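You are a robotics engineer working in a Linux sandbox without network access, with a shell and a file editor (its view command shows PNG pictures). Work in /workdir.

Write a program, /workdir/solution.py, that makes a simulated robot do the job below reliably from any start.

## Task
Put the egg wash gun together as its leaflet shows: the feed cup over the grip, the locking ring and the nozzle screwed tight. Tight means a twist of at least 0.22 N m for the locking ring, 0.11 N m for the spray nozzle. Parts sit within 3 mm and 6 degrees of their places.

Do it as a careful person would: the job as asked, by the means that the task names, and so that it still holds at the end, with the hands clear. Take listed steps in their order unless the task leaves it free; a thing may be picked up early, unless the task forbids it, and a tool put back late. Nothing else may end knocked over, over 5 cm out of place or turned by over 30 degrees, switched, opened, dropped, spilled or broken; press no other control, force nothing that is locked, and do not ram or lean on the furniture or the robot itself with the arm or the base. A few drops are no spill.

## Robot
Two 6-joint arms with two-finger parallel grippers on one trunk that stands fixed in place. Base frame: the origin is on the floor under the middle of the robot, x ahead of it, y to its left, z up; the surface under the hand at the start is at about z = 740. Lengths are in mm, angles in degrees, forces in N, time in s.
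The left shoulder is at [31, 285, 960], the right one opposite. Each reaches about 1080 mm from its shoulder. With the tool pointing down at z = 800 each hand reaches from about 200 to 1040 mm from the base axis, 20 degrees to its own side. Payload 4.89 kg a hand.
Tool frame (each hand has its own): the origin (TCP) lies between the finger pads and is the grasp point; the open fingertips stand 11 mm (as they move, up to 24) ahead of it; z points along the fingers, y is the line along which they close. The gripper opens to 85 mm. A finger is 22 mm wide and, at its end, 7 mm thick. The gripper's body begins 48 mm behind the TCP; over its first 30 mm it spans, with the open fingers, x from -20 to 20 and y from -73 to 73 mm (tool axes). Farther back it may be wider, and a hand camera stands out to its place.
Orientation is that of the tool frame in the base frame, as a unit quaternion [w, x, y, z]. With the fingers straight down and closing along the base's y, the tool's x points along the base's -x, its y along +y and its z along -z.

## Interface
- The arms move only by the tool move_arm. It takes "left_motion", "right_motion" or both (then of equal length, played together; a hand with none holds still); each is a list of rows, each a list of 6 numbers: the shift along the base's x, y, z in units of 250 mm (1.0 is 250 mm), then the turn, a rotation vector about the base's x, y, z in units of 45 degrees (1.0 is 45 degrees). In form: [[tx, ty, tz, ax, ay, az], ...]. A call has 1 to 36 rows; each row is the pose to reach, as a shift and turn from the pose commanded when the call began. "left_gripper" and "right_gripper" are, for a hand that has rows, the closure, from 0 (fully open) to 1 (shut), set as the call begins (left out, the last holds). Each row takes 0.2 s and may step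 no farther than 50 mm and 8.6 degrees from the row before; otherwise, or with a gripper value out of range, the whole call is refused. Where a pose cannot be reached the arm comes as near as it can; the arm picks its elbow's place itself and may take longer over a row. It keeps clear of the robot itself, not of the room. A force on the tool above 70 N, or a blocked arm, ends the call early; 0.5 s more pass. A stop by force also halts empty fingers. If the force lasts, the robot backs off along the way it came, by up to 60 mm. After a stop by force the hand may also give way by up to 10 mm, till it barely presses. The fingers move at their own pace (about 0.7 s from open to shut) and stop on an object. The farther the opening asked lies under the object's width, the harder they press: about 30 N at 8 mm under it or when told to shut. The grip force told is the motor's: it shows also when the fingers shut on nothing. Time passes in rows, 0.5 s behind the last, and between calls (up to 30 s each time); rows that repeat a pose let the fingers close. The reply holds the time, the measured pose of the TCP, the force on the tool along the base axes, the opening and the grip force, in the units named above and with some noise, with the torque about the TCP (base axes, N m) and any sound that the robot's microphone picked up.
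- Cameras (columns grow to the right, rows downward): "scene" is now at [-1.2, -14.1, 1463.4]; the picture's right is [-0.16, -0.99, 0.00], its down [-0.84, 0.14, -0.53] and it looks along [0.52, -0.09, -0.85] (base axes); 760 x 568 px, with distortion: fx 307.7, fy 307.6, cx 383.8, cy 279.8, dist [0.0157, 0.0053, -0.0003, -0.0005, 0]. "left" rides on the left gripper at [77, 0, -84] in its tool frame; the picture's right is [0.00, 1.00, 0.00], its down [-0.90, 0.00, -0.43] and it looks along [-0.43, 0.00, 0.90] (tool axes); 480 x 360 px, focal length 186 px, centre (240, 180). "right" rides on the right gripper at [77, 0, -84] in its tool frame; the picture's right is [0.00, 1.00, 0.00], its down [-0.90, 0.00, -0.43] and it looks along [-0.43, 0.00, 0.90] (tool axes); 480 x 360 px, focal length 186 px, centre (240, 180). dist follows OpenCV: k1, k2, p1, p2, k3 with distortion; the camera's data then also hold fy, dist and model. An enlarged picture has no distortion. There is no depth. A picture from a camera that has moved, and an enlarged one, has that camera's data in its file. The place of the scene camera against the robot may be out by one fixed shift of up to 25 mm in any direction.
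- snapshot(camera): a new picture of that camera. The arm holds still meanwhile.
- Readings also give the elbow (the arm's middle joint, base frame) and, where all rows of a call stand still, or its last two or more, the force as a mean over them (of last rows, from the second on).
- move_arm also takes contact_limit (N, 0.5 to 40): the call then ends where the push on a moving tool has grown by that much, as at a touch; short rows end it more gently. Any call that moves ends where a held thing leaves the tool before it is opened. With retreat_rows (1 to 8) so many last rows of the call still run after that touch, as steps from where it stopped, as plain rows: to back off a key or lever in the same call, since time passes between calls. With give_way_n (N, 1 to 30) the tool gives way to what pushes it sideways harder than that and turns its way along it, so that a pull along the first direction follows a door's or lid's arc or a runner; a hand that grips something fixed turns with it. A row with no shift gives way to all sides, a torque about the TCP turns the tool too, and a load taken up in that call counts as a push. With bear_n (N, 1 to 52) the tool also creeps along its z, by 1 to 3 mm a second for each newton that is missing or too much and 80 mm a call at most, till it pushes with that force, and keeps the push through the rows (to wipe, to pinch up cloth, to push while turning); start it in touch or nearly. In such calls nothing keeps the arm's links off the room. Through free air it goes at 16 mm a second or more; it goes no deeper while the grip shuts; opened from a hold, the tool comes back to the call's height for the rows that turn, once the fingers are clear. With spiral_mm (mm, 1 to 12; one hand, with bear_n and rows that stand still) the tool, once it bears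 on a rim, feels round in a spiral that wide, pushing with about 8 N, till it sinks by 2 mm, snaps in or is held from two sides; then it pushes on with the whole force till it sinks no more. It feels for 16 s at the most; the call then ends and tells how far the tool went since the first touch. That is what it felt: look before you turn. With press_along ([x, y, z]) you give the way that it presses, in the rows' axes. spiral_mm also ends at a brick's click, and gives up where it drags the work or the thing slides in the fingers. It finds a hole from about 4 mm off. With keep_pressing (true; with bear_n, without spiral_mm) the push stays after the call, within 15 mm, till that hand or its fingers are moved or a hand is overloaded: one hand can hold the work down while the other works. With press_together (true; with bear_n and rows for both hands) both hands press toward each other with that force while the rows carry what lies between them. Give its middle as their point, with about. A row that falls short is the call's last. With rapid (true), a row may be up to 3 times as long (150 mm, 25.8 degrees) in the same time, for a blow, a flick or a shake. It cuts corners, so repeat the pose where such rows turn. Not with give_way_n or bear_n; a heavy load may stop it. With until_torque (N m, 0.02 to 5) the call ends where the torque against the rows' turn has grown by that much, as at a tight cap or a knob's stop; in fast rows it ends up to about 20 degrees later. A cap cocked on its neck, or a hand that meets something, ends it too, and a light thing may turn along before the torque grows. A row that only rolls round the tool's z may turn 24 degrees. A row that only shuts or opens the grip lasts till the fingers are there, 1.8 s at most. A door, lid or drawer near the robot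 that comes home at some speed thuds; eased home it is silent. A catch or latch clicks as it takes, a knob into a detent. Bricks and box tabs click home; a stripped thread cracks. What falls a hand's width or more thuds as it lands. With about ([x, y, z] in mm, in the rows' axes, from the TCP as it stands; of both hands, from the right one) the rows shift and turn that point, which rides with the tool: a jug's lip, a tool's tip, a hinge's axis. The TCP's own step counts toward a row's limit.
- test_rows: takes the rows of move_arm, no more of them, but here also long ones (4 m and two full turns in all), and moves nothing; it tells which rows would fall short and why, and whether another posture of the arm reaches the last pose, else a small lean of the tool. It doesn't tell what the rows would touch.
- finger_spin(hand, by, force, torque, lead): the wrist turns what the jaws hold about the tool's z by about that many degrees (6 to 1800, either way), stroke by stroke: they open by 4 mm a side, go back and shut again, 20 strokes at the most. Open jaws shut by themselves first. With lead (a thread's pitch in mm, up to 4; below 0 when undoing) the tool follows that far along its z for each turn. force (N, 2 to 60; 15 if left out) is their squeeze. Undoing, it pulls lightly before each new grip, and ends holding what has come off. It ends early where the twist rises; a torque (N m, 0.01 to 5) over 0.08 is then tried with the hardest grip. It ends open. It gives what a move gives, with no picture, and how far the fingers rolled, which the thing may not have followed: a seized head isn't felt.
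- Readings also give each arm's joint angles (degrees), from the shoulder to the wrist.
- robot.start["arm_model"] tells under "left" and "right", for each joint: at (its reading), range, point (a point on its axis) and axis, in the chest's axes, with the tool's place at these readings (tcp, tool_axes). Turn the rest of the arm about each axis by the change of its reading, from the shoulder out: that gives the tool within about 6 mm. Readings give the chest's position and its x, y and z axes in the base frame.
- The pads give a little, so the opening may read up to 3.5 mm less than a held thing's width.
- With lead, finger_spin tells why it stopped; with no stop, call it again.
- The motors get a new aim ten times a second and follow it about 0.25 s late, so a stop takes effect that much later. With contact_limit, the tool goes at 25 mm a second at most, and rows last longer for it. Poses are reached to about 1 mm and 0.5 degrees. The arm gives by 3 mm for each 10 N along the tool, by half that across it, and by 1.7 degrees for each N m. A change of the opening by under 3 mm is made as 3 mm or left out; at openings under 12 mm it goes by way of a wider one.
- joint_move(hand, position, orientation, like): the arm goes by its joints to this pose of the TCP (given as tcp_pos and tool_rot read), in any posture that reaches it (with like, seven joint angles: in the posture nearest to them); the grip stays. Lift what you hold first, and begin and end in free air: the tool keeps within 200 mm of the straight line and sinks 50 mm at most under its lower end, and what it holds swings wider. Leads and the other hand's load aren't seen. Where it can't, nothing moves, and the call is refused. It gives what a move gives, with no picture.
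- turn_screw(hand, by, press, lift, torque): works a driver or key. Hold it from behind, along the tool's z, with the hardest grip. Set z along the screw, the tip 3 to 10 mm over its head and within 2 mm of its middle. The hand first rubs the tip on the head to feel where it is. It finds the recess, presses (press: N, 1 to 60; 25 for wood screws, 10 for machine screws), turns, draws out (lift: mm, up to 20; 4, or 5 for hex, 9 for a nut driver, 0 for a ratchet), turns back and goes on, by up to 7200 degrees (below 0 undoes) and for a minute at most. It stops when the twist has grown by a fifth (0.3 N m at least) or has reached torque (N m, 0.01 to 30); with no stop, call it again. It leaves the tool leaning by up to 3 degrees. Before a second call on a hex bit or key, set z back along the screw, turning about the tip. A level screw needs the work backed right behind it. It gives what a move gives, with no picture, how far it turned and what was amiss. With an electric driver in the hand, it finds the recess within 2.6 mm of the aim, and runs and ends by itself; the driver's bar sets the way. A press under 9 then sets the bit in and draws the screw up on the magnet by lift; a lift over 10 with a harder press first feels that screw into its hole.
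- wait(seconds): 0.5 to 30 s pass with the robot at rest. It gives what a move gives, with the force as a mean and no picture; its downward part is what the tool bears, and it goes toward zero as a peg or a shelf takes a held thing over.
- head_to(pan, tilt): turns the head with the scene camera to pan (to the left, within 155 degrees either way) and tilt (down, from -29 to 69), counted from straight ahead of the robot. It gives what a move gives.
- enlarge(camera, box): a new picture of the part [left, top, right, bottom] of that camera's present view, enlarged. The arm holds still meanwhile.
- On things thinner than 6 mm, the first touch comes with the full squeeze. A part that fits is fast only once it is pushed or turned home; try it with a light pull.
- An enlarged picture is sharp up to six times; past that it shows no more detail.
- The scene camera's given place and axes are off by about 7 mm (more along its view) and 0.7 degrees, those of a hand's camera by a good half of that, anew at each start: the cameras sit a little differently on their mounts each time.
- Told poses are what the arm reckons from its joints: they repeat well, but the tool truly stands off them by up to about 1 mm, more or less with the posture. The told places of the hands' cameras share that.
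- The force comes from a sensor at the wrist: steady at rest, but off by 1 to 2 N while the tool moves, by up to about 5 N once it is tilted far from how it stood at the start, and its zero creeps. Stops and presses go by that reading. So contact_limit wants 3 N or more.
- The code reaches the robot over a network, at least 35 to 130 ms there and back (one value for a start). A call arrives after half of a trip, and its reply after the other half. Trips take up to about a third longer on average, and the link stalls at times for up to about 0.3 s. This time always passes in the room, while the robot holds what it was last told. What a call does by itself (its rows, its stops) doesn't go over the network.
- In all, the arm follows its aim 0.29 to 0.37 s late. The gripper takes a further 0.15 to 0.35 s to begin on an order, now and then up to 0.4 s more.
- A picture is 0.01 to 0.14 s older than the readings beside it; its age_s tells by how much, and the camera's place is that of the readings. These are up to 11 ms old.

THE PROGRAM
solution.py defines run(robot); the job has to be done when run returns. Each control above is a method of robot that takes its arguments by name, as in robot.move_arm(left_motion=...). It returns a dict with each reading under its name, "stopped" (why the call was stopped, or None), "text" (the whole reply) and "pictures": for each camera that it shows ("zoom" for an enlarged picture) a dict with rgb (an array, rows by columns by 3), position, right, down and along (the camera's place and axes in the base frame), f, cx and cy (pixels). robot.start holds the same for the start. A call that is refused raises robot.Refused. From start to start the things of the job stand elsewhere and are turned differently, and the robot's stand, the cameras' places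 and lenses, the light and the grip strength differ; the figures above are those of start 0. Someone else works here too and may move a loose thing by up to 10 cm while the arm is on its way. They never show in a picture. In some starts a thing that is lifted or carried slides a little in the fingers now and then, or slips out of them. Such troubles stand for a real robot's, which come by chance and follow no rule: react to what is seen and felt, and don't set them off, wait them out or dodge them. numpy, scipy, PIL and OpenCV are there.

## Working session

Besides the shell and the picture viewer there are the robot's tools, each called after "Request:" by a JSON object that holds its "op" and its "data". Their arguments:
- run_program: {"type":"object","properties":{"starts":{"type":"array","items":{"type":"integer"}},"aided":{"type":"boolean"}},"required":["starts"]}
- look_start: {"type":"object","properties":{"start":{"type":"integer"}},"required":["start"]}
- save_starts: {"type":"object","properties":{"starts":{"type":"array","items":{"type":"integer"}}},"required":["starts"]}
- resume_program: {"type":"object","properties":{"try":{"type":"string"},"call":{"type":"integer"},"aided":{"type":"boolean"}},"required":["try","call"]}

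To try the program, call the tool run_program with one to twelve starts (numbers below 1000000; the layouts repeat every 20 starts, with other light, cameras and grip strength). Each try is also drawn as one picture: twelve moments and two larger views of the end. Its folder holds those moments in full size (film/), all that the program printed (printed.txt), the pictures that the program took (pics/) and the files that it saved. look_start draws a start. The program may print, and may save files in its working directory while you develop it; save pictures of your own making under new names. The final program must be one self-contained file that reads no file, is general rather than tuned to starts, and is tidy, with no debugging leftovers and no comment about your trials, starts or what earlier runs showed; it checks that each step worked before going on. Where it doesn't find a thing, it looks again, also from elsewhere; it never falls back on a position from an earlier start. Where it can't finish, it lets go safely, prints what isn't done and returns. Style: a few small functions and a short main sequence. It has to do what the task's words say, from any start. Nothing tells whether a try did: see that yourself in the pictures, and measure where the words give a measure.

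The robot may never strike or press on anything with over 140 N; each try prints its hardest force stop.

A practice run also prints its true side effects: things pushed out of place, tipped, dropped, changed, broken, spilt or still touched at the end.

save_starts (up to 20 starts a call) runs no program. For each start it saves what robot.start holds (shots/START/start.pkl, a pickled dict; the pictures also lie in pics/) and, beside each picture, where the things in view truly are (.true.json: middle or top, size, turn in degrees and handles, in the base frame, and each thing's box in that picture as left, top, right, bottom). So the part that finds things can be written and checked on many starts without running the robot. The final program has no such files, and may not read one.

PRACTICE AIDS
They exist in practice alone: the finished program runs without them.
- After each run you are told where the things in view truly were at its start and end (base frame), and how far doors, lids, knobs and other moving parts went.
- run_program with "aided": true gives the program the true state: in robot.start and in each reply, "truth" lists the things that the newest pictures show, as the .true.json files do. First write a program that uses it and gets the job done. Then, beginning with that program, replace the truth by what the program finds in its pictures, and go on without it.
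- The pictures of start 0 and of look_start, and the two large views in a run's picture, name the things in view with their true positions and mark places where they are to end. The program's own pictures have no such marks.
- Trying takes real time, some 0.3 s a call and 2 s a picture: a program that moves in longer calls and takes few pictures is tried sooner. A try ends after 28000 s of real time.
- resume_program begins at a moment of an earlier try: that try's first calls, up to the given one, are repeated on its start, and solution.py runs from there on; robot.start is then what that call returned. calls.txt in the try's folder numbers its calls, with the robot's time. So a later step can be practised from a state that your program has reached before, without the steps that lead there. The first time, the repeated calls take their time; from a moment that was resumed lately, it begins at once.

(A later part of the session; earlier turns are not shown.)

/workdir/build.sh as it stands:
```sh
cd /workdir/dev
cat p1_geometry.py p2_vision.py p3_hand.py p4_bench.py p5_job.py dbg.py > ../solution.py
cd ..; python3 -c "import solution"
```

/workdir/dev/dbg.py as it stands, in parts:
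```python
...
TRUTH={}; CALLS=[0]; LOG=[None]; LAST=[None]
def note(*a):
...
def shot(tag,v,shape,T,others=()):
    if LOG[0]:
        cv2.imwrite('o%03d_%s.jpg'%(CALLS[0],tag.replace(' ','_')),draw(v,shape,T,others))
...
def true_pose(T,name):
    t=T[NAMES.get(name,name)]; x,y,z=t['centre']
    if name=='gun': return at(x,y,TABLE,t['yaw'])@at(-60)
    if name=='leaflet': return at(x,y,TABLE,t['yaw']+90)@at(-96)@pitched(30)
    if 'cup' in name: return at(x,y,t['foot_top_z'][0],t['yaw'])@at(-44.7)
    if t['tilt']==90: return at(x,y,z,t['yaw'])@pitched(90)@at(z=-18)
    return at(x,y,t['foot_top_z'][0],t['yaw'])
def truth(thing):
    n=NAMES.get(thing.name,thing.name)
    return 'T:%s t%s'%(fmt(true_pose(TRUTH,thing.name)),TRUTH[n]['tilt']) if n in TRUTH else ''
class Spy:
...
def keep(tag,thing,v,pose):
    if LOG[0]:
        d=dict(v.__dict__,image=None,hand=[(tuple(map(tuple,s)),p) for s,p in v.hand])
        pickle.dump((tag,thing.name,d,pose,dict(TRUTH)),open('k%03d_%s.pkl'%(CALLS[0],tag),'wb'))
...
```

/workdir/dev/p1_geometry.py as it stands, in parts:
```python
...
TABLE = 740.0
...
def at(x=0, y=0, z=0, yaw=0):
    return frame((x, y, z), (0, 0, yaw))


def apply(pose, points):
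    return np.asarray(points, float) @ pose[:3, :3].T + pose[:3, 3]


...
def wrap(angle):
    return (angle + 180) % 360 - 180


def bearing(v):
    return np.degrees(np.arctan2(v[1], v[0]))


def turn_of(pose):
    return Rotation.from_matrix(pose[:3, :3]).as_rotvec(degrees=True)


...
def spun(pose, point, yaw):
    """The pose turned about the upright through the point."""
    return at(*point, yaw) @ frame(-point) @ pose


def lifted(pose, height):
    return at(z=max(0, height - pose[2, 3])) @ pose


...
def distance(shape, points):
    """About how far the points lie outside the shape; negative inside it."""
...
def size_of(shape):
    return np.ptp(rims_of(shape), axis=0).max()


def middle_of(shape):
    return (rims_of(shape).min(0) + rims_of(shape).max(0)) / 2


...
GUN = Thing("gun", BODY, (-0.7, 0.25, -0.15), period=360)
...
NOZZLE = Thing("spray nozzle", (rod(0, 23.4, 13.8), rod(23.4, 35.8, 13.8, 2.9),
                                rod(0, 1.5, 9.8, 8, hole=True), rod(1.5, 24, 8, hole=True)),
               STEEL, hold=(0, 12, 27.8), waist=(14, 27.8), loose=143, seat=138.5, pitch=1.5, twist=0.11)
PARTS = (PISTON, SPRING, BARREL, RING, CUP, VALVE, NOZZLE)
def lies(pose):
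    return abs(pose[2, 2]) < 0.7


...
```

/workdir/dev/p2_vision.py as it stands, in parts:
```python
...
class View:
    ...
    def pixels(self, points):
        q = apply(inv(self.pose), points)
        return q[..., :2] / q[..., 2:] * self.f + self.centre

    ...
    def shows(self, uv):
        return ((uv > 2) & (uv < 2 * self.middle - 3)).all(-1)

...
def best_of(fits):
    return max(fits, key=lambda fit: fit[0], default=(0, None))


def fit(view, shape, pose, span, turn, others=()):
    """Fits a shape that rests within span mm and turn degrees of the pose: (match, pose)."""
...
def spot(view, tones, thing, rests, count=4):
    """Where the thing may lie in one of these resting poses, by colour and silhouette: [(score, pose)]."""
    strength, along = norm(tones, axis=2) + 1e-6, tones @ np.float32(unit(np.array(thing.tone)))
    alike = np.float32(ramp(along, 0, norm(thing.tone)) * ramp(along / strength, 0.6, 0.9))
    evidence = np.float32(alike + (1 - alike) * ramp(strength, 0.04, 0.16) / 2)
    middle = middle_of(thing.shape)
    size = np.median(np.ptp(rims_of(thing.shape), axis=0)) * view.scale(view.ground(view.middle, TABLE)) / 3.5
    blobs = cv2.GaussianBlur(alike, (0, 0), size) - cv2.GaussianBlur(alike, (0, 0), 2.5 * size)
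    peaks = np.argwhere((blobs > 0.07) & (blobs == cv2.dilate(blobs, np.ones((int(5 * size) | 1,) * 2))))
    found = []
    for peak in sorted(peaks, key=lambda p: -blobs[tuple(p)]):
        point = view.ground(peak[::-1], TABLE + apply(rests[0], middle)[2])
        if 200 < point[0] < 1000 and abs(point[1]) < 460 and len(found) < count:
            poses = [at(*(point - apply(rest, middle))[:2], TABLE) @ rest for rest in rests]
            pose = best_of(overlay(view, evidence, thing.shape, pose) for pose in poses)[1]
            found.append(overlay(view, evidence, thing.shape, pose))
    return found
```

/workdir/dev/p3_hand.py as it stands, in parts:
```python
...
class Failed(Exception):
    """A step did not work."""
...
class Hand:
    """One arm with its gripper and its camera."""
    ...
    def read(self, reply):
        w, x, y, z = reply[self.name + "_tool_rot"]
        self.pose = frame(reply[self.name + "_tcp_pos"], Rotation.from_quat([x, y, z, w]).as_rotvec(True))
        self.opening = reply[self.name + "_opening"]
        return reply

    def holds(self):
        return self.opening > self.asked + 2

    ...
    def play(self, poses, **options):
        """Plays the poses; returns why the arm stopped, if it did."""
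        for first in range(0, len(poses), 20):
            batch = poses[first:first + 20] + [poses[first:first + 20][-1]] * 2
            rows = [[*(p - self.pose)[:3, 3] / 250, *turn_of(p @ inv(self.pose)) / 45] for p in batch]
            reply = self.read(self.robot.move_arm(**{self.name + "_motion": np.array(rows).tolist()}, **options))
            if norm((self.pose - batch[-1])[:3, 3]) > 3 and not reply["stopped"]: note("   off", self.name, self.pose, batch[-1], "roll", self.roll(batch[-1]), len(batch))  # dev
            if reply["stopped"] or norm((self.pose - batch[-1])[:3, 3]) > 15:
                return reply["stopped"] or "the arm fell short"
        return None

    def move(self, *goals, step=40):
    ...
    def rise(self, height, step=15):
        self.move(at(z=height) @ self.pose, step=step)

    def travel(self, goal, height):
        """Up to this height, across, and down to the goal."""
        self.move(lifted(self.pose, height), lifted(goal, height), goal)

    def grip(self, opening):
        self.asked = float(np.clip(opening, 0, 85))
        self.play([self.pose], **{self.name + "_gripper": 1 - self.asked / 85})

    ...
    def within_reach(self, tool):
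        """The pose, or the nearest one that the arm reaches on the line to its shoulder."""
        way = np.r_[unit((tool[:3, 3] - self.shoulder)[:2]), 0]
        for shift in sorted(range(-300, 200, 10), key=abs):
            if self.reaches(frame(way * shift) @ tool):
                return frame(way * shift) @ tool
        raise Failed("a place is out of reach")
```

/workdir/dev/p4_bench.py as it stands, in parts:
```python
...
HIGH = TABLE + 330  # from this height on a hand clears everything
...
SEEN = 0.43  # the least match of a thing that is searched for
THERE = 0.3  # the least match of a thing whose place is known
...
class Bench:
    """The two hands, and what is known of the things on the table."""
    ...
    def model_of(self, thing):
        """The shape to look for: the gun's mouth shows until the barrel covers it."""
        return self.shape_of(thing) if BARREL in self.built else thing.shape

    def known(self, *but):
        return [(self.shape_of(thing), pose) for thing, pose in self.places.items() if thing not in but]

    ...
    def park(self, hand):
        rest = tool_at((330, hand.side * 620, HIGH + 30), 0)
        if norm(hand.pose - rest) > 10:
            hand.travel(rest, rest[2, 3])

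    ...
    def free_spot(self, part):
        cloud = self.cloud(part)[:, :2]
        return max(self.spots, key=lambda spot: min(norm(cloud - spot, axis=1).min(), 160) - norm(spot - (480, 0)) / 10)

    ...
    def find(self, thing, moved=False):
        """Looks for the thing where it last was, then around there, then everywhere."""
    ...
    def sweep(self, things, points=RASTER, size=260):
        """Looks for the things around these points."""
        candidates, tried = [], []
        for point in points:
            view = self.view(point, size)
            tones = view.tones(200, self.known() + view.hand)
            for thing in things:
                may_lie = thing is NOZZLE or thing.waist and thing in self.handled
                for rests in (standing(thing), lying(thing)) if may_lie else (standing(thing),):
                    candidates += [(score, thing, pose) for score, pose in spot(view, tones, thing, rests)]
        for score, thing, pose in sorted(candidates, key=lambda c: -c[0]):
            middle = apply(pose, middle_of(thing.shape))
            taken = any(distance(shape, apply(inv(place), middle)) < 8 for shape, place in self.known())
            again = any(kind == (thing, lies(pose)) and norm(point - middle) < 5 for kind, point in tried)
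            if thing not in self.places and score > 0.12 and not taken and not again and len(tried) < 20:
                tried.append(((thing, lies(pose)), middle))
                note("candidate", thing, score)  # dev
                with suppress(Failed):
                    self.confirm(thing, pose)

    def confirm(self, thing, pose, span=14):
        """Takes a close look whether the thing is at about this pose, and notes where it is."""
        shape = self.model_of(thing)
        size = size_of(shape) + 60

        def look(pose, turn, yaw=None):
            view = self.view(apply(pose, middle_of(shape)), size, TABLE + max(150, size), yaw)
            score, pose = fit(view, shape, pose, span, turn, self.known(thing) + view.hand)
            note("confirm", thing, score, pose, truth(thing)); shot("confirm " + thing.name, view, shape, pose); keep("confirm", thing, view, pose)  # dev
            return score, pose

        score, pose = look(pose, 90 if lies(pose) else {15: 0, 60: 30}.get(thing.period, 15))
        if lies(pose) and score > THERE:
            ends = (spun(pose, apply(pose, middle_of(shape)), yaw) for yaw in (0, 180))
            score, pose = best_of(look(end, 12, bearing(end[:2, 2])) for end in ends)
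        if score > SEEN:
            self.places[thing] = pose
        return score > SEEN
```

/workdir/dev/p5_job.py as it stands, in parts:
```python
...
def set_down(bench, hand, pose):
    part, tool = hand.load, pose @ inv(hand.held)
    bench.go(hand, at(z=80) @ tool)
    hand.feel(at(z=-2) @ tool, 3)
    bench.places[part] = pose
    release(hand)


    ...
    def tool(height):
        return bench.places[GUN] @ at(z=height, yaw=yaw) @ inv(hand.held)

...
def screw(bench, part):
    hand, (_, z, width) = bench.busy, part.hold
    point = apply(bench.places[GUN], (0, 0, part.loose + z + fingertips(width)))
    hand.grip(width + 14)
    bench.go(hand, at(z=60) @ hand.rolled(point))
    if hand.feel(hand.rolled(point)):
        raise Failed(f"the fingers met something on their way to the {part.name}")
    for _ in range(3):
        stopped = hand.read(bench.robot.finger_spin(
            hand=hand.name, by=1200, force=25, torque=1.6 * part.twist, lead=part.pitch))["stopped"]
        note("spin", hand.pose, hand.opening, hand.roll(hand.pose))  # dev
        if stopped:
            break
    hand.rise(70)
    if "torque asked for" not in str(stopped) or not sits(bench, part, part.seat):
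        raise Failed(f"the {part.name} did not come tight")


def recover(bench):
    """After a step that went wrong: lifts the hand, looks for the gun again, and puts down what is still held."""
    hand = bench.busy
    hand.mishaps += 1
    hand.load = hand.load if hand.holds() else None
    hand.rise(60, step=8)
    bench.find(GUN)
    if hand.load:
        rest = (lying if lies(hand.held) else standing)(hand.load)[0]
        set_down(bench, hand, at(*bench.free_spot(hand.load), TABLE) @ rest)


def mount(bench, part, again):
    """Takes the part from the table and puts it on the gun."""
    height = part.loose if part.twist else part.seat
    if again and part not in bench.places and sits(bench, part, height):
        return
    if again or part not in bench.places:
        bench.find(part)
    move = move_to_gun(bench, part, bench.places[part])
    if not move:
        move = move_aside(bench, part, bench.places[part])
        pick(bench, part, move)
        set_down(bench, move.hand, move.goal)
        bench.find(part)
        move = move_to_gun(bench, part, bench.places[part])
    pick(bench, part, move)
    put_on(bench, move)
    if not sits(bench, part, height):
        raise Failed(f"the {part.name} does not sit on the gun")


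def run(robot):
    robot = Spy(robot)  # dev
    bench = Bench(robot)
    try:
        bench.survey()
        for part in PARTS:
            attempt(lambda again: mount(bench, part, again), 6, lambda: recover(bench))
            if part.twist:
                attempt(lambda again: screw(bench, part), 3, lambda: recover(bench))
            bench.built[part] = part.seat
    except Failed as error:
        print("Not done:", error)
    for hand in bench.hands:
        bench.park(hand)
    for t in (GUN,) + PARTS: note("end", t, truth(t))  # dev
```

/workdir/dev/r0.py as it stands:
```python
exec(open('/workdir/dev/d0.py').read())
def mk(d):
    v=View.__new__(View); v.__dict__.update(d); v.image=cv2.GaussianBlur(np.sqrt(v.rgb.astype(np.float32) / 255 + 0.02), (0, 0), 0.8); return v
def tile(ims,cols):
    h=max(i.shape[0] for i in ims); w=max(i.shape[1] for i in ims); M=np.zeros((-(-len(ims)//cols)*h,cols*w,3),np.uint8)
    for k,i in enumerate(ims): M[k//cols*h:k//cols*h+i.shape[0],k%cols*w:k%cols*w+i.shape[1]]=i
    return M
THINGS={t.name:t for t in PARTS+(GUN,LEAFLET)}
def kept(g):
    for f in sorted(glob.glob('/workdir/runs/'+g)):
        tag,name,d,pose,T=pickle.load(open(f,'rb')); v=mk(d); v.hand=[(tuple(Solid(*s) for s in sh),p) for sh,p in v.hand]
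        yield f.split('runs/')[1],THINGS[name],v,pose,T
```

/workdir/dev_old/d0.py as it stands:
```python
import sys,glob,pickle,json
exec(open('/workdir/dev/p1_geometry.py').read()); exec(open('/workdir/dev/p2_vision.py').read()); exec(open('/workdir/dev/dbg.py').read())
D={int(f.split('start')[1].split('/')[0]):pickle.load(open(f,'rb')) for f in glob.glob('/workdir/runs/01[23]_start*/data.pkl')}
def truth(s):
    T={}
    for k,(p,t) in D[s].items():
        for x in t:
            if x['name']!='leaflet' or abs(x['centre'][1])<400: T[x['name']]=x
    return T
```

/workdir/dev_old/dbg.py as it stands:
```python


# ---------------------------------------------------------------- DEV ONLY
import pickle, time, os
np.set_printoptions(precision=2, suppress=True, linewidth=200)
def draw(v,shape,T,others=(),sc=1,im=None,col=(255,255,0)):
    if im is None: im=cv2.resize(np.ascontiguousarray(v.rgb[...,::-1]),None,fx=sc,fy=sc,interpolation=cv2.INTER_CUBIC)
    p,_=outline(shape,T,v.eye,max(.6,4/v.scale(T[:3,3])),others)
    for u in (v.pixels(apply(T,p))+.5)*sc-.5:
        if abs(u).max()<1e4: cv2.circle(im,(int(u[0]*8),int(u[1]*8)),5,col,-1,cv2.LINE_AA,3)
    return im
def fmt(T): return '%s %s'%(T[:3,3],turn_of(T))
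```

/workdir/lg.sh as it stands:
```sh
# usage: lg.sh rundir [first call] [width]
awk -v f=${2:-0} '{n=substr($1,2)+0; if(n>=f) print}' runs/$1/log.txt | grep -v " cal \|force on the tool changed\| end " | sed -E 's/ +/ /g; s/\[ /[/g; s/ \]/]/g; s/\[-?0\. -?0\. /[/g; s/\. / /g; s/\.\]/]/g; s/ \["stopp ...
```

View /workdir/m.png

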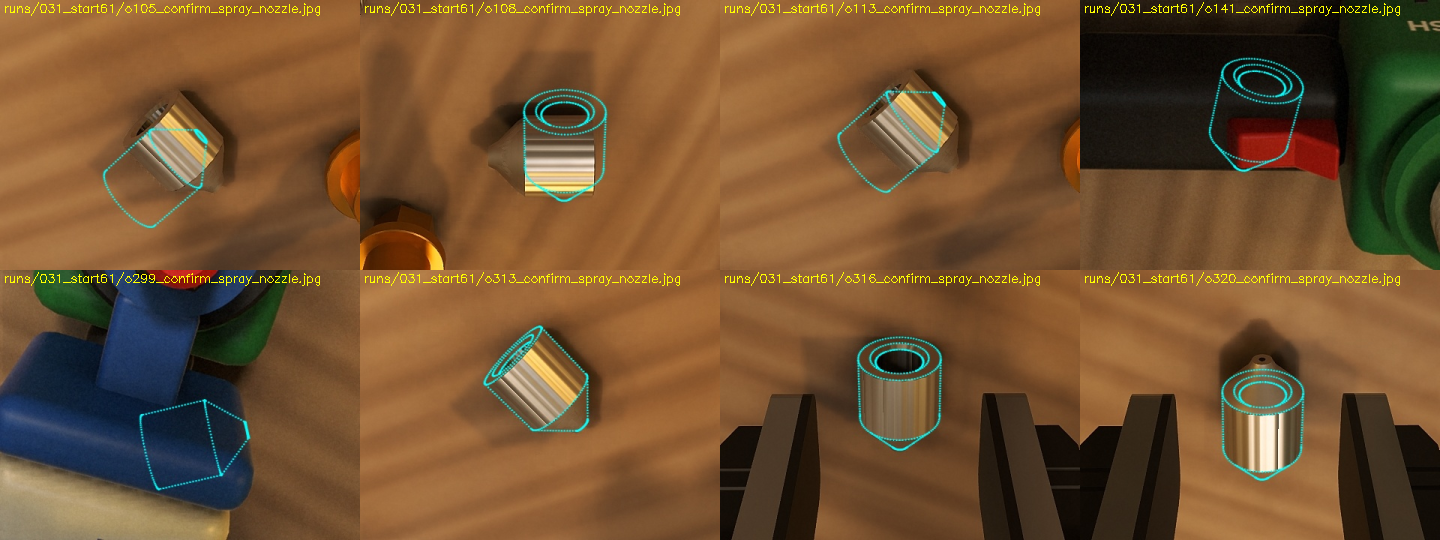

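```bash
cd /workdir/dev; cat d0.py; cat > r12.py <<'E'
exec(open('/workdir/dev/r0.py').read())
rng=np.random.default_rng(0)
n=0
for f,thing,v,pose,T in kept('03*/k*_confirm.pkl'):
    if thing is not NOZZLE or 'spray nozzle' not in T: continue
    tp=true_pose(T,'spray nozzle')
    mid=apply(tp,middle_of(thing.shape))
    if not v.shows(v.pixels(mid)) or norm(apply(pose,middle_of(thing.shape))-mid)>25: continue
    if abs(v.tool[0,3]-mid[0])+abs(v.tool[1,3]-mid[1])>35: continue
    out=[]
    for k in range(3):
        p=at(*rng.uniform(-5,5,2))@spun(tp,mid,rng.uniform(0,360)); m=apply(p,middle_of(thing.shape))
        t=time.time()
        s,q=best_of(fit(v,thing.shape,spun(p,m,y),14,30,v.hand) for y in range(0,360,60))
        out.append('%.2f d%.1f a%.0f'%(s,norm(apply(q,middle_of(thing.shape))-mid),wrap(bearing(q[:2,2])-bearing(tp[:2,2]))))
    print(f,out,'%.1fs'%(time.time()-t))
E
python3 r12.py; sed -i 's/03\*/02[5-9]*/' r12.py; python3 r12.py
```

```text
import sys,glob,pickle,json,time
for f in ('p1_geometry','p2_vision','p3_hand','dbg'): exec(open('/workdir/dev/%s.py'%f).read())
def start_truth(s):
    T={}
    for f in glob.glob('/workdir/shots/%d/pics/*.true.json'%(s%20)):
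        d=json.load(open(f)); d=d if isinstance(d,list) else d.get('things',d)
        for x in d:
            if x['name']!='leaflet' or abs(x['centre'][1])<400: T[x['name']]=x
    return T
def scene_data(g='01[23]'): return {int(f.split('start')[1].split('/')[0]):pickle.load(open(f,'rb')) for f in glob.glob('/workdir/runs/%s_start*/data.pkl'%g)}
031_start60/k103_confirm.pkl ['0.57 d1.5 a-0', '0.63 d0.5 a-0', '0.63 d0.5 a-0'] 3.7s
031_start61/k105_confirm.pkl ['0.52 d1.0 a1', '0.52 d1.0 a0', '0.52 d1.0 a1'] 3.4s
031_start61/k113_confirm.pkl ['0.51 d1.4 a1', '0.52 d1.4 a0', '0.51 d1.4 a1'] 3.5s
031_start61/k121_confirm.pkl ['0.52 d1.2 a1', '0.52 d1.2 a1', '0.52 d1.2 a1'] 4.1s
031_start61/k313_confirm.pkl ['0.53 d1.3 a1', '0.53 d1.3 a1', '0.53 d1.3 a1'] 4.7s
031_start69/k106_confirm.pkl ['0.56 d0.2 a0', '0.56 d0.2 a0', '0.56 d0.2 a1'] 5.0s
031_start69/k280_confirm.pkl ['0.62 d0.6 a-91', '0.62 d0.6 a-91', '0.62 d0.6 a-91'] 4.3s
029_start60/k107_confirm.pkl ['0.56 d1.4 a-1', '0.61 d0.8 a-1', '0.56 d1.4 a-1'] 3.5s
029_start60/k109_confirm.pkl ['0.47 d1.3 a-1', '0.47 d1.4 a2', '0.47 d13.5 a90'] 4.3s
029_start60/k112_confirm.pkl ['0.62 d1.1 a-0', '0.62 d1.1 a-0', '0.62 d1.1 a-0'] 4.4s
029_start61/k104_confirm.pkl ['0.53 d1.1 a0', '0.53 d1.1 a0', '0.53 d1.1 a0'] 4.5s
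029_start61/k106_confirm.pkl ['0.50 d0.9 a0', '0.50 d0.9 a0', '0.50 d0.9 a0'] 3.9s
029_start61/k109_confirm.pkl ['0.61 d0.9 a0', '0.61 d0.9 a-0', '0.61 d1.0 a0'] 4.2s
029_start68/k105_confirm.pkl ['0.42 d2.5 a2', '0.51 d1.0 a1', '0.51 d0.9 a0'] 4.6s
029_start68/k108_confirm.pkl ['0.65 d0.6 a0', '0.65 d0.6 a0', '0.65 d0.6 a1'] 4.8s
029_start68/k111_confirm.pkl ['0.51 d0.8 a0', '0.51 d0.8 a0', '0.53 d0.8 a-0'] 5.7s
029_start68/k273_confirm.pkl ['0.56 d0.2 a-91', '0.45 d2.9 a-89', '0.56 d0.2 a-90'] 4.7s
029_start68/k275_confirm.pkl ['0.60 d0.3 a-90', '0.60 d0.3 a-90', '0.59 d0.3 a-90'] 4.0s
029_start68/k278_confirm.pkl ['0.45 d1.5 a-95', '0.41 d10.5 a-179', '0.50 d0.5 a-91'] 3.1s
029_start68/k308_confirm.pkl ['0.56 d0.2 a-90', '0.56 d0.2 a-90', '0.56 d0.2 a-90'] 3.1s
029_start68/k310_confirm.pkl ['0.56 d0.1 a-90', '0.56 d0.1 a-90', '0.56 d0.1 a-90'] 2.9s
029_start68/k313_confirm.pkl ['0.58 d0.6 a-90', '0.59 d0.6 a-90', '0.42 d2.7 a-95'] 3.0s
```

```bash
cd /workdir/dev; python3 - <<'E'
import re
s=open('p4_bench.py').read()
a=s.index('        for score, thing, pose in sorted(candidates')
s=s[:a]+'''        for score, thing, pose in sorted(candidates, key=lambda c: -c[0]):
            middle = apply(pose, middle_of(thing.shape))
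            again = any(kind == (thing, lies(pose)) and norm(point - middle) < 5 for kind, point in tried)
            if thing not in self.places and score > 0.12 and self.vacant(middle) and not again and len(tried) < 20:
                tried.append(((thing, lies(pose)), middle))
                note("candidate", thing, score)  # dev
                with suppress(Failed):
                    self.confirm(thing, pose)

    def vacant(self, point, *but):
        return all(distance(shape, apply(inv(pose), point)) > 8 for shape, pose in self.known(*but))

    def confirm(self, thing, pose, span=14):
        """Takes a close look whether the thing is at about this pose, and notes where it is."""
        shape, on_gun = self.model_of(thing), pose[2, 3] > TABLE + 50
        size = size_of(shape) + 60

        def turned(pose, count):
            return [spun(pose, apply(pose, middle_of(shape)), yaw) for yaw in range(0, 360, 360 // count)]

        def look(poses, turn, yaw=None):
            view = self.view(apply(poses[0], middle_of(shape)), size, TABLE + max(150, size), yaw)
            score, pose = best_of(fit(view, shape, pose, span, turn, self.known(thing) + view.hand) for pose in poses)
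            note("confirm", thing, score, pose, truth(thing)); shot("confirm " + thing.name, view, shape, pose); keep("confirm", thing, view, pose)  # dev
            return score, pose

        score, pose = look(turned(pose, 6), 30) if lies(pose) else look([pose], {15: 0, 60: 30}.get(thing.period, 15))
        if lies(pose) and score > THERE:
            score, pose = best_of(look([end], 12, bearing(end[:2, 2])) for end in turned(pose, 2))
        found = score > SEEN and (on_gun or self.vacant(apply(pose, middle_of(shape)), thing))
        if found:
            self.places[thing] = pose
        return found
'''
open('p4_bench.py','w').write(s)
s=open('p3_hand.py').read()
s=s.replace("        self.move(lifted(self.pose, height), lifted(goal, height), goal)","        self.move(self.within_reach(lifted(self.pose, height)), self.within_reach(lifted(goal, height)), goal)")
open('p3_hand.py','w').write(s)
s=open('p2_vision.py').read()
s=s.replace("200 < point[0] < 1000","200 < point[0] < 850")
open('p2_vision.py','w').write(s)
E
cd ..; sh build.sh; sh lg.sh 031_start60 125 190 | grep -v " gun 0" | head -70
```

```text
#127 load piston 0.46 8.1 [0.07 0.14 -0.08] x0.2 t0.6 exp [476.9 33.1 806.8] [0.18 -0.24 -35.1] T:[476 33 806] [-91] t0
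#131 sits piston 0.76 1.0 [476.8 33.1 807.2] [-34.3] T:[476 33 806] [-91] t0
#131 pick spring 38.3 right tilt 0 roll -1 camera z -0.0 put roll 6
#137 hover spring 0.80 [545.9 -280.7] [0] T:[545 -281] [-166] t0
#140 gripped 14.9 15.3 [0.34 -0.16 0.02]
#142 load spring 0.61 14.9 [-0.08 -0.12 0.48] x0.2 t-2.2 exp [546.7 -279.7 751.4] [-0.2 -0.1 -0.12] T:[545 -281 751] [-166] t0
#147 load spring 0.59 14.9 [-0.17 -0.29 0.23] x0.2 t0.3 exp [477.8 33.4 893.6] [-0.42 -0.03 40.5] T:[477 32 894] [-126] t0
#150 down stopped in row 11 (right hand): the force on the tool change -1.1 T:[477 32 825] [-126] t0
#151 load spring 0.51 14.9 [-0.22 -0.35 0.49] x0.1 t-0.8 exp [478.3 33.4 824.7] [-0.49 0.01 40.1] T:[477 32 825] [-126] t0
#155 sits spring 0.48 3.6 [476.8 33.3 814.2] [-35.9] T:[477 32 811] [-129] t0
#155 pick pump barrel 45.9 right tilt 0 roll -15 camera z -0.0 put roll 19
#159 hover pump barrel 0.63 [381.0 -40.2] [-9.4] T:[380 -41] [-70] t0
#162 gripped 18.1 26.3 [0.26 0.24 0.84]
#164 load pump barrel 0.54 18.1 [-0.93 -0.59 0.67] x0.7 t0.6 exp [381.6 -39.3 751.4] [-0.15 -0.08 -9.6] T:[380 -41 751] [-70] t0
#169 load pump barrel 0.61 18.1 [-0.01 -0.25 -1.1] x0.7 t0.0 exp [477.4 33.8 893.6] [-0.38 -0.1 24.4] T:[476 33 894] [-36] t1
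#173 move_arm stopped in row 3 (right hand): it sank and bears again, or is held from two sides; the commanded pose is now the measured one ['the right tool went since the first touch: [-1.7
#173 spiral -0.59 [-0.1, 0.1, 0.5] [476.1 32.2 815.9] [-0.69 -0.1 24.4] T:[475 32 816] [-35] t1
#174 load pump barrel 0.60 18.1 [0.23 0.11 -0.87] x0.2 t-0.7 exp [476.8 32.8 815.8] [-0.96 -0.1 24.3] T:[475 32 816] [-35] t1
#178 sits pump barrel 0.73 -0.88 [476.8 33.1 815.6] [-35.5] T:[476 32 817] [-35] t0
#178 pick locking ring 51.1 right tilt 0 roll -0 camera z -0.0 put roll 5
#182 hover locking ring 0.74 [484.4 -165.1] [0] T:[484 -165] [-179] t0
#185 gripped 50.0 23.9 [-0.34 0.07 0.91]
#187 load locking ring 0.66 50.0 [-0.87 -0.31 -0.48] x1.0 t-0.2 exp [484.9 -164.7 751.2] [-0.15 0 -0.07] T:[484 -165 751] [-179] t0
#192 load locking ring 0.68 50.0 [-0.51 -0.57 -0.64] x1.0 t-0.4 exp [477.1 33.1 923.9] [-0.27 -0.15 24.9] T:[476 32 924] [-154] t0
#195 down stopped in row 17 (right hand): the force on the tool change -0.00 T:[476 33 826] [-154] t0
#196 load locking ring 0.53 50.0 [-0.66 -0.66 -0.39] x1.0 t-0.3 exp [477.3 33.7 825.6] [-0.11 0.31 24.9] T:[476 33 826] [-154] t0
#201 sits locking ring 0.66 -0.48 [476.8 33.2 825.2] [-35.1] T:[476 33 826] [-154] t0
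#206 finger_spin None ['fingers rolled: 1050.0', 'strokes: 7']
#206 spin [476 32.8 846.3] [-151.2 -96.8 0.9] 74.0 -149.4
#207 finger_spin the twist at the wrist rose to the torque asked for ['fingers rolled: 43.0', 'strokes: 2', 'stopped: the twist at the wrist rose to the torque asked for']
#207 spin [475.9 33.4 846.8] [112.3 -140.0 -0.36] 74.0 42.6
#211 sits locking ring 0.63 -0.19 [476.4 33.4 819.3] [-37.6] T:[476 33 820] [-171] t0
#211 pick feed cup 46.7 right tilt 0 roll 43 camera z -0.0 put roll -67
#215 hover feed cup 0.64 [297.9 -96.6] [83.8] T:[297.3 -97.4] [84] t0
#218 gripped 48.9 23.1 [-0.99 -0.24 0.47]
#220 load feed cup 0.64 48.9 [0.12 -1.1 -0.98] x1.2 t0.4 exp [298.7 -95.8 750.9] [-0.22 0.05 83.8] T:[298.3 -97.4 751] [84] t0
#226 load feed cup 0.49 48.9 [-1.0 0.52 -5.8] x1.8 t-1.1 exp [477.1 34.2 924.1] [-0.17 0.02 -37.5] T:[475.3 33.9 918] [-37] t1
#226 adopted
#229 down stopped in row 14 (right hand): the force on the tool change -0.00 T:[475.3 32.9 839] [-37] t1
#230 load feed cup 0.57 48.9 [-0.06 -0.05 0.1] x0.1 t0.6 exp [476.2 33.1 839] [-0.19 0.23 -37.4] T:[475.3 32.9 839] [-37] t1
#234 sits feed cup 0.60 -1.5 [476.3 33.6 837.9] [-38.7] T:[475.7 33.5 835] [-38] t3
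#234 pick swirl valve 52.1 left tilt 0 roll -5 camera z -0.0 put roll 6
#240 hover swirl valve 0.83 [408.8 223.9] [0] T:[408 223] [9] t0
#243 gripped 12.7 24.1 [0.1 0 -0.32]
#245 load swirl valve 0.65 12.7 [0.67 0.36 -1.6] x0.7 t-1.1 exp [408.5 223.5 753.3] [-0.13 0.02 -0.05] T:[408 223 752] [9] t0
#250 load swirl valve 0.64 12.7 [0.57 0.39 -1.5] x0.8 t-0.3 exp [476.5 32.5 925.7] [-0.04 -0.08 -7.0] T:[476 32 925] [2] t0
#254 load swirl valve 0.56 12.7 [0.13 0.47 -0.59] x0.6 t-0.9 exp [476.6 32.7 885.1] [-0.48 -0.02 -7.0] T:[476 33 884] [2] t0
#258 sits swirl valve 0.70 0.22 [476.6 33.0 884.5] [-36.7] T:[476 33 884] [2] t0
#258 pick spray nozzle 30.4 right tilt 0 roll 34 camera z 0.0 put roll -0
#265 hover spray nozzle 0.58 [396.5 131.6 753.8] [78.2 63.0 -78.2] T:[395.4 131.6 754] [77.3 63.7 -77.3] t90
#268 gripped 28.1 28.6 [0.54 0.13 -0.56]
#270 load spray nozzle 0.61 28.1 [-0.25 -1.2 -0.09] x1.0 t0.5 exp [397.6 132.9 765.6] [78.2 62.8 -78.2] T:[410.6 110.5 766] [-121.5 11.7 121.5] t90
#276 load spray nozzle 0.62 27.5 [0.03 -0.04 1.2] x1.0 t1.4 exp [476.8 34.4 935.4] [0.08 -0.12 -67.1] T:[476 33 937] [115] t1
#280 load spray nozzle 0.69 27.5 [0.16 -0.38 0.81] x0.9 t0.1 exp [476.3 34.0 881.4] [-0.52 -0.4 -66.9] T:[476 33 883] [116] t0
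#285 sits spray nozzle 0.61 -2.7 [476.8 33.8 880.2] [-39.7] T:[476 33 883] [116] t0
#287 sits spray nozzle 0.69 -0.48 [476.9 33.9 882.5] [-38.9] T:[476 33 883] [116] t0
#291 finger_spin None ['fingers rolled: 1050.0', 'strokes: 7']
#291 spin [476 33 915] [-151.7 -96.6 0.18] 41.6 -149.8
#292 finger_spin the twist at the wrist rose to the torque asked for ['fingers rolled: 9.0', 'strokes: 2', 'stopped: the twist at the wrist rose to the torque asked for']
#292 spin [476.1 33.3 915.9] [64.2 -168.0 -0.36] 41.3 7.0
#295 sits spray nozzle 0.70 -1.1 [476.7 33.7 877.3] [-38.9] T:[476 33 878] [117] t0
```

```bash
cd /workdir; for r in 029_start68 031_start69 031_start61; do echo $r; sh lg.sh $r 0 190 | grep "sits locking\|sits spray\|spin"; done; grep -n "finger_spin" runs/031_start60/calls.txt
```

```text
029_start68
#204 sits locking ring 0.67 85.1 [545.3 -71.3 825.1] [59.6] T:[545 -71 826] [-105] t0
#208 finger_spin None ['fingers rolled: 870.0', 'strokes: 6']
#208 spin [544.7 -71.4 849.9] [179.8 -7.0 0] 73.7 -150.2
#209 finger_spin the twist at the wrist rose to the torque asked for ['fingers rolled: 226.0', 'strokes: 4', 'stopped: the twist at the wrist rose to the torque asked for']
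#209 spin [545.9 -71.4 849.3] [7.9 -179.8 -0.72] 73.3 39.3
#212 sits locking ring 0.61 78.8 [545.5 -71.3 818.8] [56.1] T:[546 -71 820] [-129] t0
#336 sits spray nozzle 0.47 143.2 [545.0 -72.0 883.2] [56.9] T:[546 -71 883] [-172] t0
#340 finger_spin None ['fingers rolled: 1050.0', 'strokes: 7']
#340 spin [545.3 -71.2 914.4] [160.3 80.3 0.54] 41.1 -149.7
#341 finger_spin the twist at the wrist rose to the torque asked for ['fingers rolled: 18.0', 'strokes: 2', 'stopped: the twist at the wrist rose to the torque asked for']
#341 spin [545.4 -71 914.7] [-42.9 174.5 -1.0] 41.1 4.6
#344 sits spray nozzle 0.45 138.5 [545.0 -72.0 878.5] [56.8] T:[545 -71 878] [-167] t0
031_start69
#202 sits locking ring 0.63 -0.46 [556.7 77.4 825.2] [-97.3] T:[556 78 826] [98] t0
#207 finger_spin None ['fingers rolled: 1050.0', 'strokes: 7']
#207 spin [556.5 78.4 848.8] [152.3 95.4 -1.4] 74.0 -150.0
#208 finger_spin the twist at the wrist rose to the torque asked for ['fingers rolled: 38.0', 'strokes: 2', 'stopped: the twist at the wrist rose to the torque asked for']
#208 spin [556.6 78.2 849.1] [113.8 -138.9 -0.36] 73.6 44.6
#212 sits locking ring 0.60 0.18 [556.8 77.2 819.6] [-98.5] T:[556 78 820] [83] t0
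#311 sits spray nozzle 0.70 0.58 [557.1 79.2 883.5] [-100.4] T:[557 79 883] [35] t0
#315 finger_spin None ['fingers rolled: 1050.0', 'strokes: 7']
#315 spin [556.8 78.8 913.8] [179.3 12.7 0.54] 41.6 -150.2
#316 finger_spin the twist at the wrist rose to the torque asked for ['fingers rolled: 19.0', 'strokes: 2', 'stopped: the twist at the wrist rose to the torque asked for']
#316 spin [556.7 78.9 914] [26.2 177.7 0] 41.6 4.8
#319 sits spray nozzle 0.70 0.55 [557.3 79.3 879.0] [-100.4] T:[557 79 878] [39] t0
031_start61
#232 sits locking ring 0.63 0.35 [463.0 -61.7 826.0] [11.0] T:[463 -62 826] [-118] t0
#237 finger_spin None ['fingers rolled: 1050.0', 'strokes: 7']
#237 spin [462.8 -62 849.3] [179.4 -12.0 -0.72] 73.2 -150.0
#238 finger_spin the twist at the wrist rose to the torque asked for ['fingers rolled: 38.0', 'strokes: 2', 'stopped: the twist at the wrist rose to the torque asked for']
#238 spin [462.9 -62 849.6] [13.6 -179.1 0.18] 72.8 46.3
#242 sits locking ring 0.61 0.73 [462.9 -61.6 820.2] [10.8] T:[463 -62 820] [-131] t0
206:206 519.9 s finger_spin
207:207 544.8 s finger_spin
291:291 813.7 s finger_spin
292:292 836.4 s finger_spin
```

```bash
cd /workdir; cat > dev/x6.py <<'E'

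def run(robot):
    robot = Spy(robot)
    r = robot.start
    bench = Bench.__new__(Bench)
    name = min(("left", "right"), key=lambda n: norm(np.array(r[n + "_tcp_pos"]) - (476, 33, 915)))
    hand = Hand.__new__(Hand); hand.robot, hand.name, hand.mount, hand.load = robot, name, np.eye(4), None
    hand.read(r)
    def torque(n=16):
        t = np.array([robot.wait(seconds=0.5)[name + "_wrist_torque"][2] for _ in range(n)])
        return t.mean(), t.std()
    def yaw():
        robot.snapshot(camera=name); return TRUTH["spray nozzle"]["yaw"], TRUTH["spray gun body"]["yaw"]
    print("open", np.round(torque(), 3), yaw())
    hand.grip(0)
    base = hand.pose
    print("shut", np.round(torque(), 3), yaw())
    for a in (1, 2, 3, 4, 6, 8, 10, 12):
        hand.play([base @ at(yaw=a)])
        print(a, "%.1f" % turn_of(inv(base) @ hand.pose)[2], np.round(torque(), 3), yaw())
E
cat dev/p1_geometry.py dev/p2_vision.py dev/p3_hand.py dev/p4_bench.py dev/p5_job.py dev/dbg.py dev/x6.py > solution.py
```

```text
(no output)
```

Request:
{"op": "resume_program", "data": {"try": "031_start60", "call": 292, "aided": true}}

```text
start 60: the program ran to its end; ended at 1021 s after 179 calls; force stops 0; side effects: gun nozzle is still touched; picture: runs/032_start60/film.png
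truly, at the start (base frame, mm): spray gun body middle [525.0, -2.0, 786.0], turned -35.0 degrees; gun piston middle [364.0, 196.0, 766.0], turned -56.0 degrees; piston spring middle [545.0, -281.0, 750.0], turned -166.0 degrees; pump barrel middle [380.0, -41.0, 776.0], turned -70.0 degrees; feed cup middle [302.0, -53.0, 765.0], turned 84.0 degrees; swirl valve middle [408.0, 223.0, 748.0], turned 9.0 degrees; locking ring middle [484.0, -165.0, 751.0], turned -179.0 degrees; spray nozzle middle [392.0, 114.0, 754.0], turned -101.0 degrees; cube tin middle [615.0, -610.0, 767.0], turned -90.0 degrees; cube tin middle [715.0, -610.0, 767.0], turned -90.0 degrees; leaflet middle [801.0, -113.0, 873.0], turned -82.0 degrees; cube tin middle [615.0, -702.0, 767.0], turned -90.0 degrees
truly, at the end (base frame, mm): spray gun body middle [523.0, -3.0, 786.0], turned -38.0 degrees; gun piston middle [476.0, 34.0, 832.0], turned -92.0 degrees; piston spring middle [476.0, 34.0, 821.0], turned -131.0 degrees; pump barrel middle [476.0, 34.0, 853.0], turned -39.0 degrees; feed cup middle [511.0, 6.0, 863.0], turned -38.0 degrees; swirl valve middle [476.0, 34.0, 893.0], turned 5.0 degrees; locking ring middle [476.0, 34.0, 830.0], turned -172.0 degrees; spray nozzle middle [476.0, 34.0, 896.0], turned 114.0 degrees; leaflet middle [801.0, -113.0, 873.0], turned -82.0 degrees
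open [-0.01  0.01] (117.0, -38.0)
shut [-0.01  0.  ] (117.0, -38.0)
1 0.6 [0.13 0.02] (116.0, -38.0)
2 2.1 [0.11 0.03] (115.0, -38.0)
3 2.7 [0.19 0.03] (115.0, -38.0)
4 3.9 [0.25 0.04] (115.0, -38.0)
6 5.9 [0.32 0.06] (115.0, -38.0)
8 8.1 [0.25 0.04] (115.0, -38.0)
10 10.0 [0.24 0.06] (115.0, -38.0)
12 11.7 [0.21 0.04] (114.0, -38.0)
```

```bash
cd /workdir; grep -v "^#[0-9]* end" runs/032_start60/log.txt | head -5; sed -i 's/for a in (1, 2, 3, 4, 6, 8, 10, 12):/for a in (-0.5, -1, -1.5, -2, -2.5, -3, -4, -5, -7, -10, -14):/' dev/x6.py; cat dev/p1_geometry.py dev/p2_vision.py dev/p3_hand.py dev/p4_bench.py dev/p5_job.py dev/dbg.py dev/x6.py > solution.py
```

```text
(no output)
```

Request:
{"op": "resume_program", "data": {"try": "031_start60", "call": 292, "aided": true}}

```text
start 60: the program ran to its end; ended at 1077 s after 233 calls; force stops 0; side effects: gun nozzle is still touched; picture: runs/033_start60/film.png
truly, at the start (base frame, mm): spray gun body middle [525.0, -2.0, 786.0], turned -35.0 degrees; gun piston middle [364.0, 196.0, 766.0], turned -56.0 degrees; piston spring middle [545.0, -281.0, 750.0], turned -166.0 degrees; pump barrel middle [380.0, -41.0, 776.0], turned -70.0 degrees; feed cup middle [302.0, -53.0, 765.0], turned 84.0 degrees; swirl valve middle [408.0, 223.0, 748.0], turned 9.0 degrees; locking ring middle [484.0, -165.0, 751.0], turned -179.0 degrees; spray nozzle middle [392.0, 114.0, 754.0], turned -101.0 degrees; cube tin middle [615.0, -610.0, 767.0], turned -90.0 degrees; cube tin middle [715.0, -610.0, 767.0], turned -90.0 degrees; leaflet middle [801.0, -113.0, 873.0], turned -82.0 degrees; cube tin middle [615.0, -702.0, 767.0], turned -90.0 degrees
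truly, at the end (base frame, mm): spray gun body middle [524.0, -3.0, 786.0], turned -38.0 degrees; pump barrel middle [476.0, 33.0, 853.0], turned -37.0 degrees; feed cup middle [512.0, 7.0, 863.0], turned -37.0 degrees; locking ring middle [476.0, 34.0, 830.0], turned -171.0 degrees; spray nozzle middle [476.0, 33.0, 896.0], turned 130.0 degrees; leaflet middle [801.0, -113.0, 873.0], turned -82.0 degrees
open [-0.01  0.01] (117.0, -38.0)
shut [-0.01  0.  ] (117.0, -38.0)
-0.5 -0.1 [-0.15  0.03] (117.0, -38.0)
-1 -1.0 [-0.16  0.03] (118.0, -38.0)
-1.5 -1.7 [-0.15  0.03] (119.0, -38.0)
-2 -2.0 [-0.09  0.01] (119.0, -38.0)
-2.5 -2.3 [-0.14  0.02] (119.0, -38.0)
-3 -3.2 [-0.15  0.03] (120.0, -38.0)
-4 -4.0 [-0.15  0.02] (121.0, -38.0)
-5 -4.7 [-0.19  0.03] (122.0, -38.0)
-7 -7.2 [-0.13  0.02] (124.0, -38.0)
-10 -10.1 [-0.16  0.01] (126.0, -38.0)
-14 -13.9 [-0.1   0.01] (130.0, -38.0)
```

```bash
cd /workdir; sed -i 's/for a in (-0.5, .*/for a in (-1, -2, -3, -5, -8, -12, -16, -22, -28):/; s/TRUTH\["spray nozzle"\]/TRUTH["locking ring"]/; s/(476, 33, 915)/(476, 33, 847)/; s/n=16/n=10/' dev/x6.py; cat dev/p1_geometry.py dev/p2_vision.py dev/p3_hand.py dev/p4_bench.py dev/p5_job.py dev/dbg.py dev/x6.py > solution.py
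```

```text
(no output)
```

Request:
{"op": "resume_program", "data": {"try": "031_start60", "call": 207, "aided": true}}

```text
start 60: the program ran to its end; ended at 678 s after 131 calls; force stops 0; side effects: gun nut is still touched; picture: runs/034_start60/film.png
truly, at the start (base frame, mm): spray gun body middle [525.0, -2.0, 786.0], turned -35.0 degrees; gun piston middle [364.0, 196.0, 766.0], turned -56.0 degrees; piston spring middle [545.0, -281.0, 750.0], turned -166.0 degrees; pump barrel middle [380.0, -41.0, 776.0], turned -70.0 degrees; feed cup middle [302.0, -53.0, 765.0], turned 84.0 degrees; swirl valve middle [408.0, 223.0, 748.0], turned 9.0 degrees; locking ring middle [484.0, -165.0, 751.0], turned -179.0 degrees; spray nozzle middle [392.0, 114.0, 754.0], turned -101.0 degrees; cube tin middle [615.0, -610.0, 767.0], turned -90.0 degrees; cube tin middle [715.0, -610.0, 767.0], turned -90.0 degrees; leaflet middle [801.0, -113.0, 873.0], turned -82.0 degrees; cube tin middle [615.0, -702.0, 767.0], turned -90.0 degrees
truly, at the end (base frame, mm): spray gun body middle [524.0, -2.0, 786.0], turned -36.0 degrees; gun piston middle [475.0, 33.0, 832.0], turned -92.0 degrees; piston spring middle [475.0, 34.0, 821.0], turned -129.0 degrees; pump barrel middle [475.0, 33.0, 853.0], turned -36.0 degrees; feed cup middle [302.0, -53.0, 765.0], turned 84.0 degrees; swirl valve middle [408.0, 223.0, 748.0], turned 9.0 degrees; locking ring middle [475.0, 33.0, 830.0], turned -150.0 degrees; spray nozzle middle [392.0, 114.0, 754.0], turned -101.0 degrees; leaflet middle [801.0, -113.0, 873.0], turned -82.0 degrees
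open [-0.01  0.01] (-171.0, -38.0)
shut [0.08 0.17] (-171.0, -38.0)
-1 -0.5 [0.03 0.1 ] (-171.0, -37.0)
-2 -2.0 [0.05 0.16] (-171.0, -37.0)
-3 -3.0 [-0.12  0.05] (-170.0, -37.0)
-5 -5.0 [0.04 0.14] (-170.0, -37.0)
-8 -8.0 [0.12 0.15] (-169.0, -37.0)
-12 -12.0 [0.01 0.15] (-166.0, -36.0)
-16 -16.1 [-0.04  0.1 ] (-162.0, -36.0)
-22 -22.0 [-0.08  0.03] (-156.0, -36.0)
-28 -28.4 [-0.01  0.01] (-150.0, -36.0)
```

```bash
cd /workdir/dev; python3 - <<'E'
s=open('p5_job.py').read()
s=s.replace("torque=1.6 * part.twist","torque=part.twist + 0.13")
a=s.index('def recover(bench):'); b=s.index('def mount(')
s=s[:a]+'''def let_go(bench):
    """Puts what the hand still holds down on a free spot."""
    hand = bench.busy
    if hand.load and hand.holds():
        rest = (lying if lies(hand.held) else standing)(hand.load)[0]
        set_down(bench, hand, at(*bench.free_spot(hand.load), TABLE) @ rest)
    hand.load = None


def recover(bench):
    """After a step that went wrong: lifts the hand, looks for the gun again, and frees the hand."""
    hand = bench.busy
    hand.mishaps += 1
    hand.load = hand.load if hand.holds() else None
    if hand.pose[2, 3] < HIGH - 60:
        hand.rise(60, step=8)
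    bench.find(GUN)
    let_go(bench)


'''+s[b:]
a=s.index('    except Failed as error:\n        print("Not done:"')
s=s[:a]+'''    except Failed as error:
        print(f"Not done ({error}):", ", ".join(part.name for part in PARTS if part not in bench.built))
        with suppress(Failed):
            let_go(bench)
    for hand in bench.hands:
        with suppress(Failed):
            bench.park(hand)
    for t in (GUN,) + PARTS: note("end", t, truth(t))  # dev
'''
open('p5_job.py','w').write(s)
s=open('p3_hand.py').read()
s=s.replace('''            reply = self.read(self.robot.move_arm(**{self.name + "_motion": np.array(rows).tolist()}, **options))
''','''            try:
                reply = self.read(self.robot.move_arm(**{self.name + "_motion": np.array(rows).tolist()}, **options))
            except self.robot.Refused as refusal:
                raise Failed(f"a move was refused: {refusal}") from refusal
''')
open('p3_hand.py','w').write(s)
E
cd ..; sh build.sh
cat > chk.sh <<'E'
# usage: chk.sh runprefix
for d in runs/$1*; do echo "== $d"; grep "FAILED\| off \|adopted\|spiral " $d/log.txt | sed -E 's/ +/ /g' | cut -c1-130; done
E
```

```text
(no output)
```

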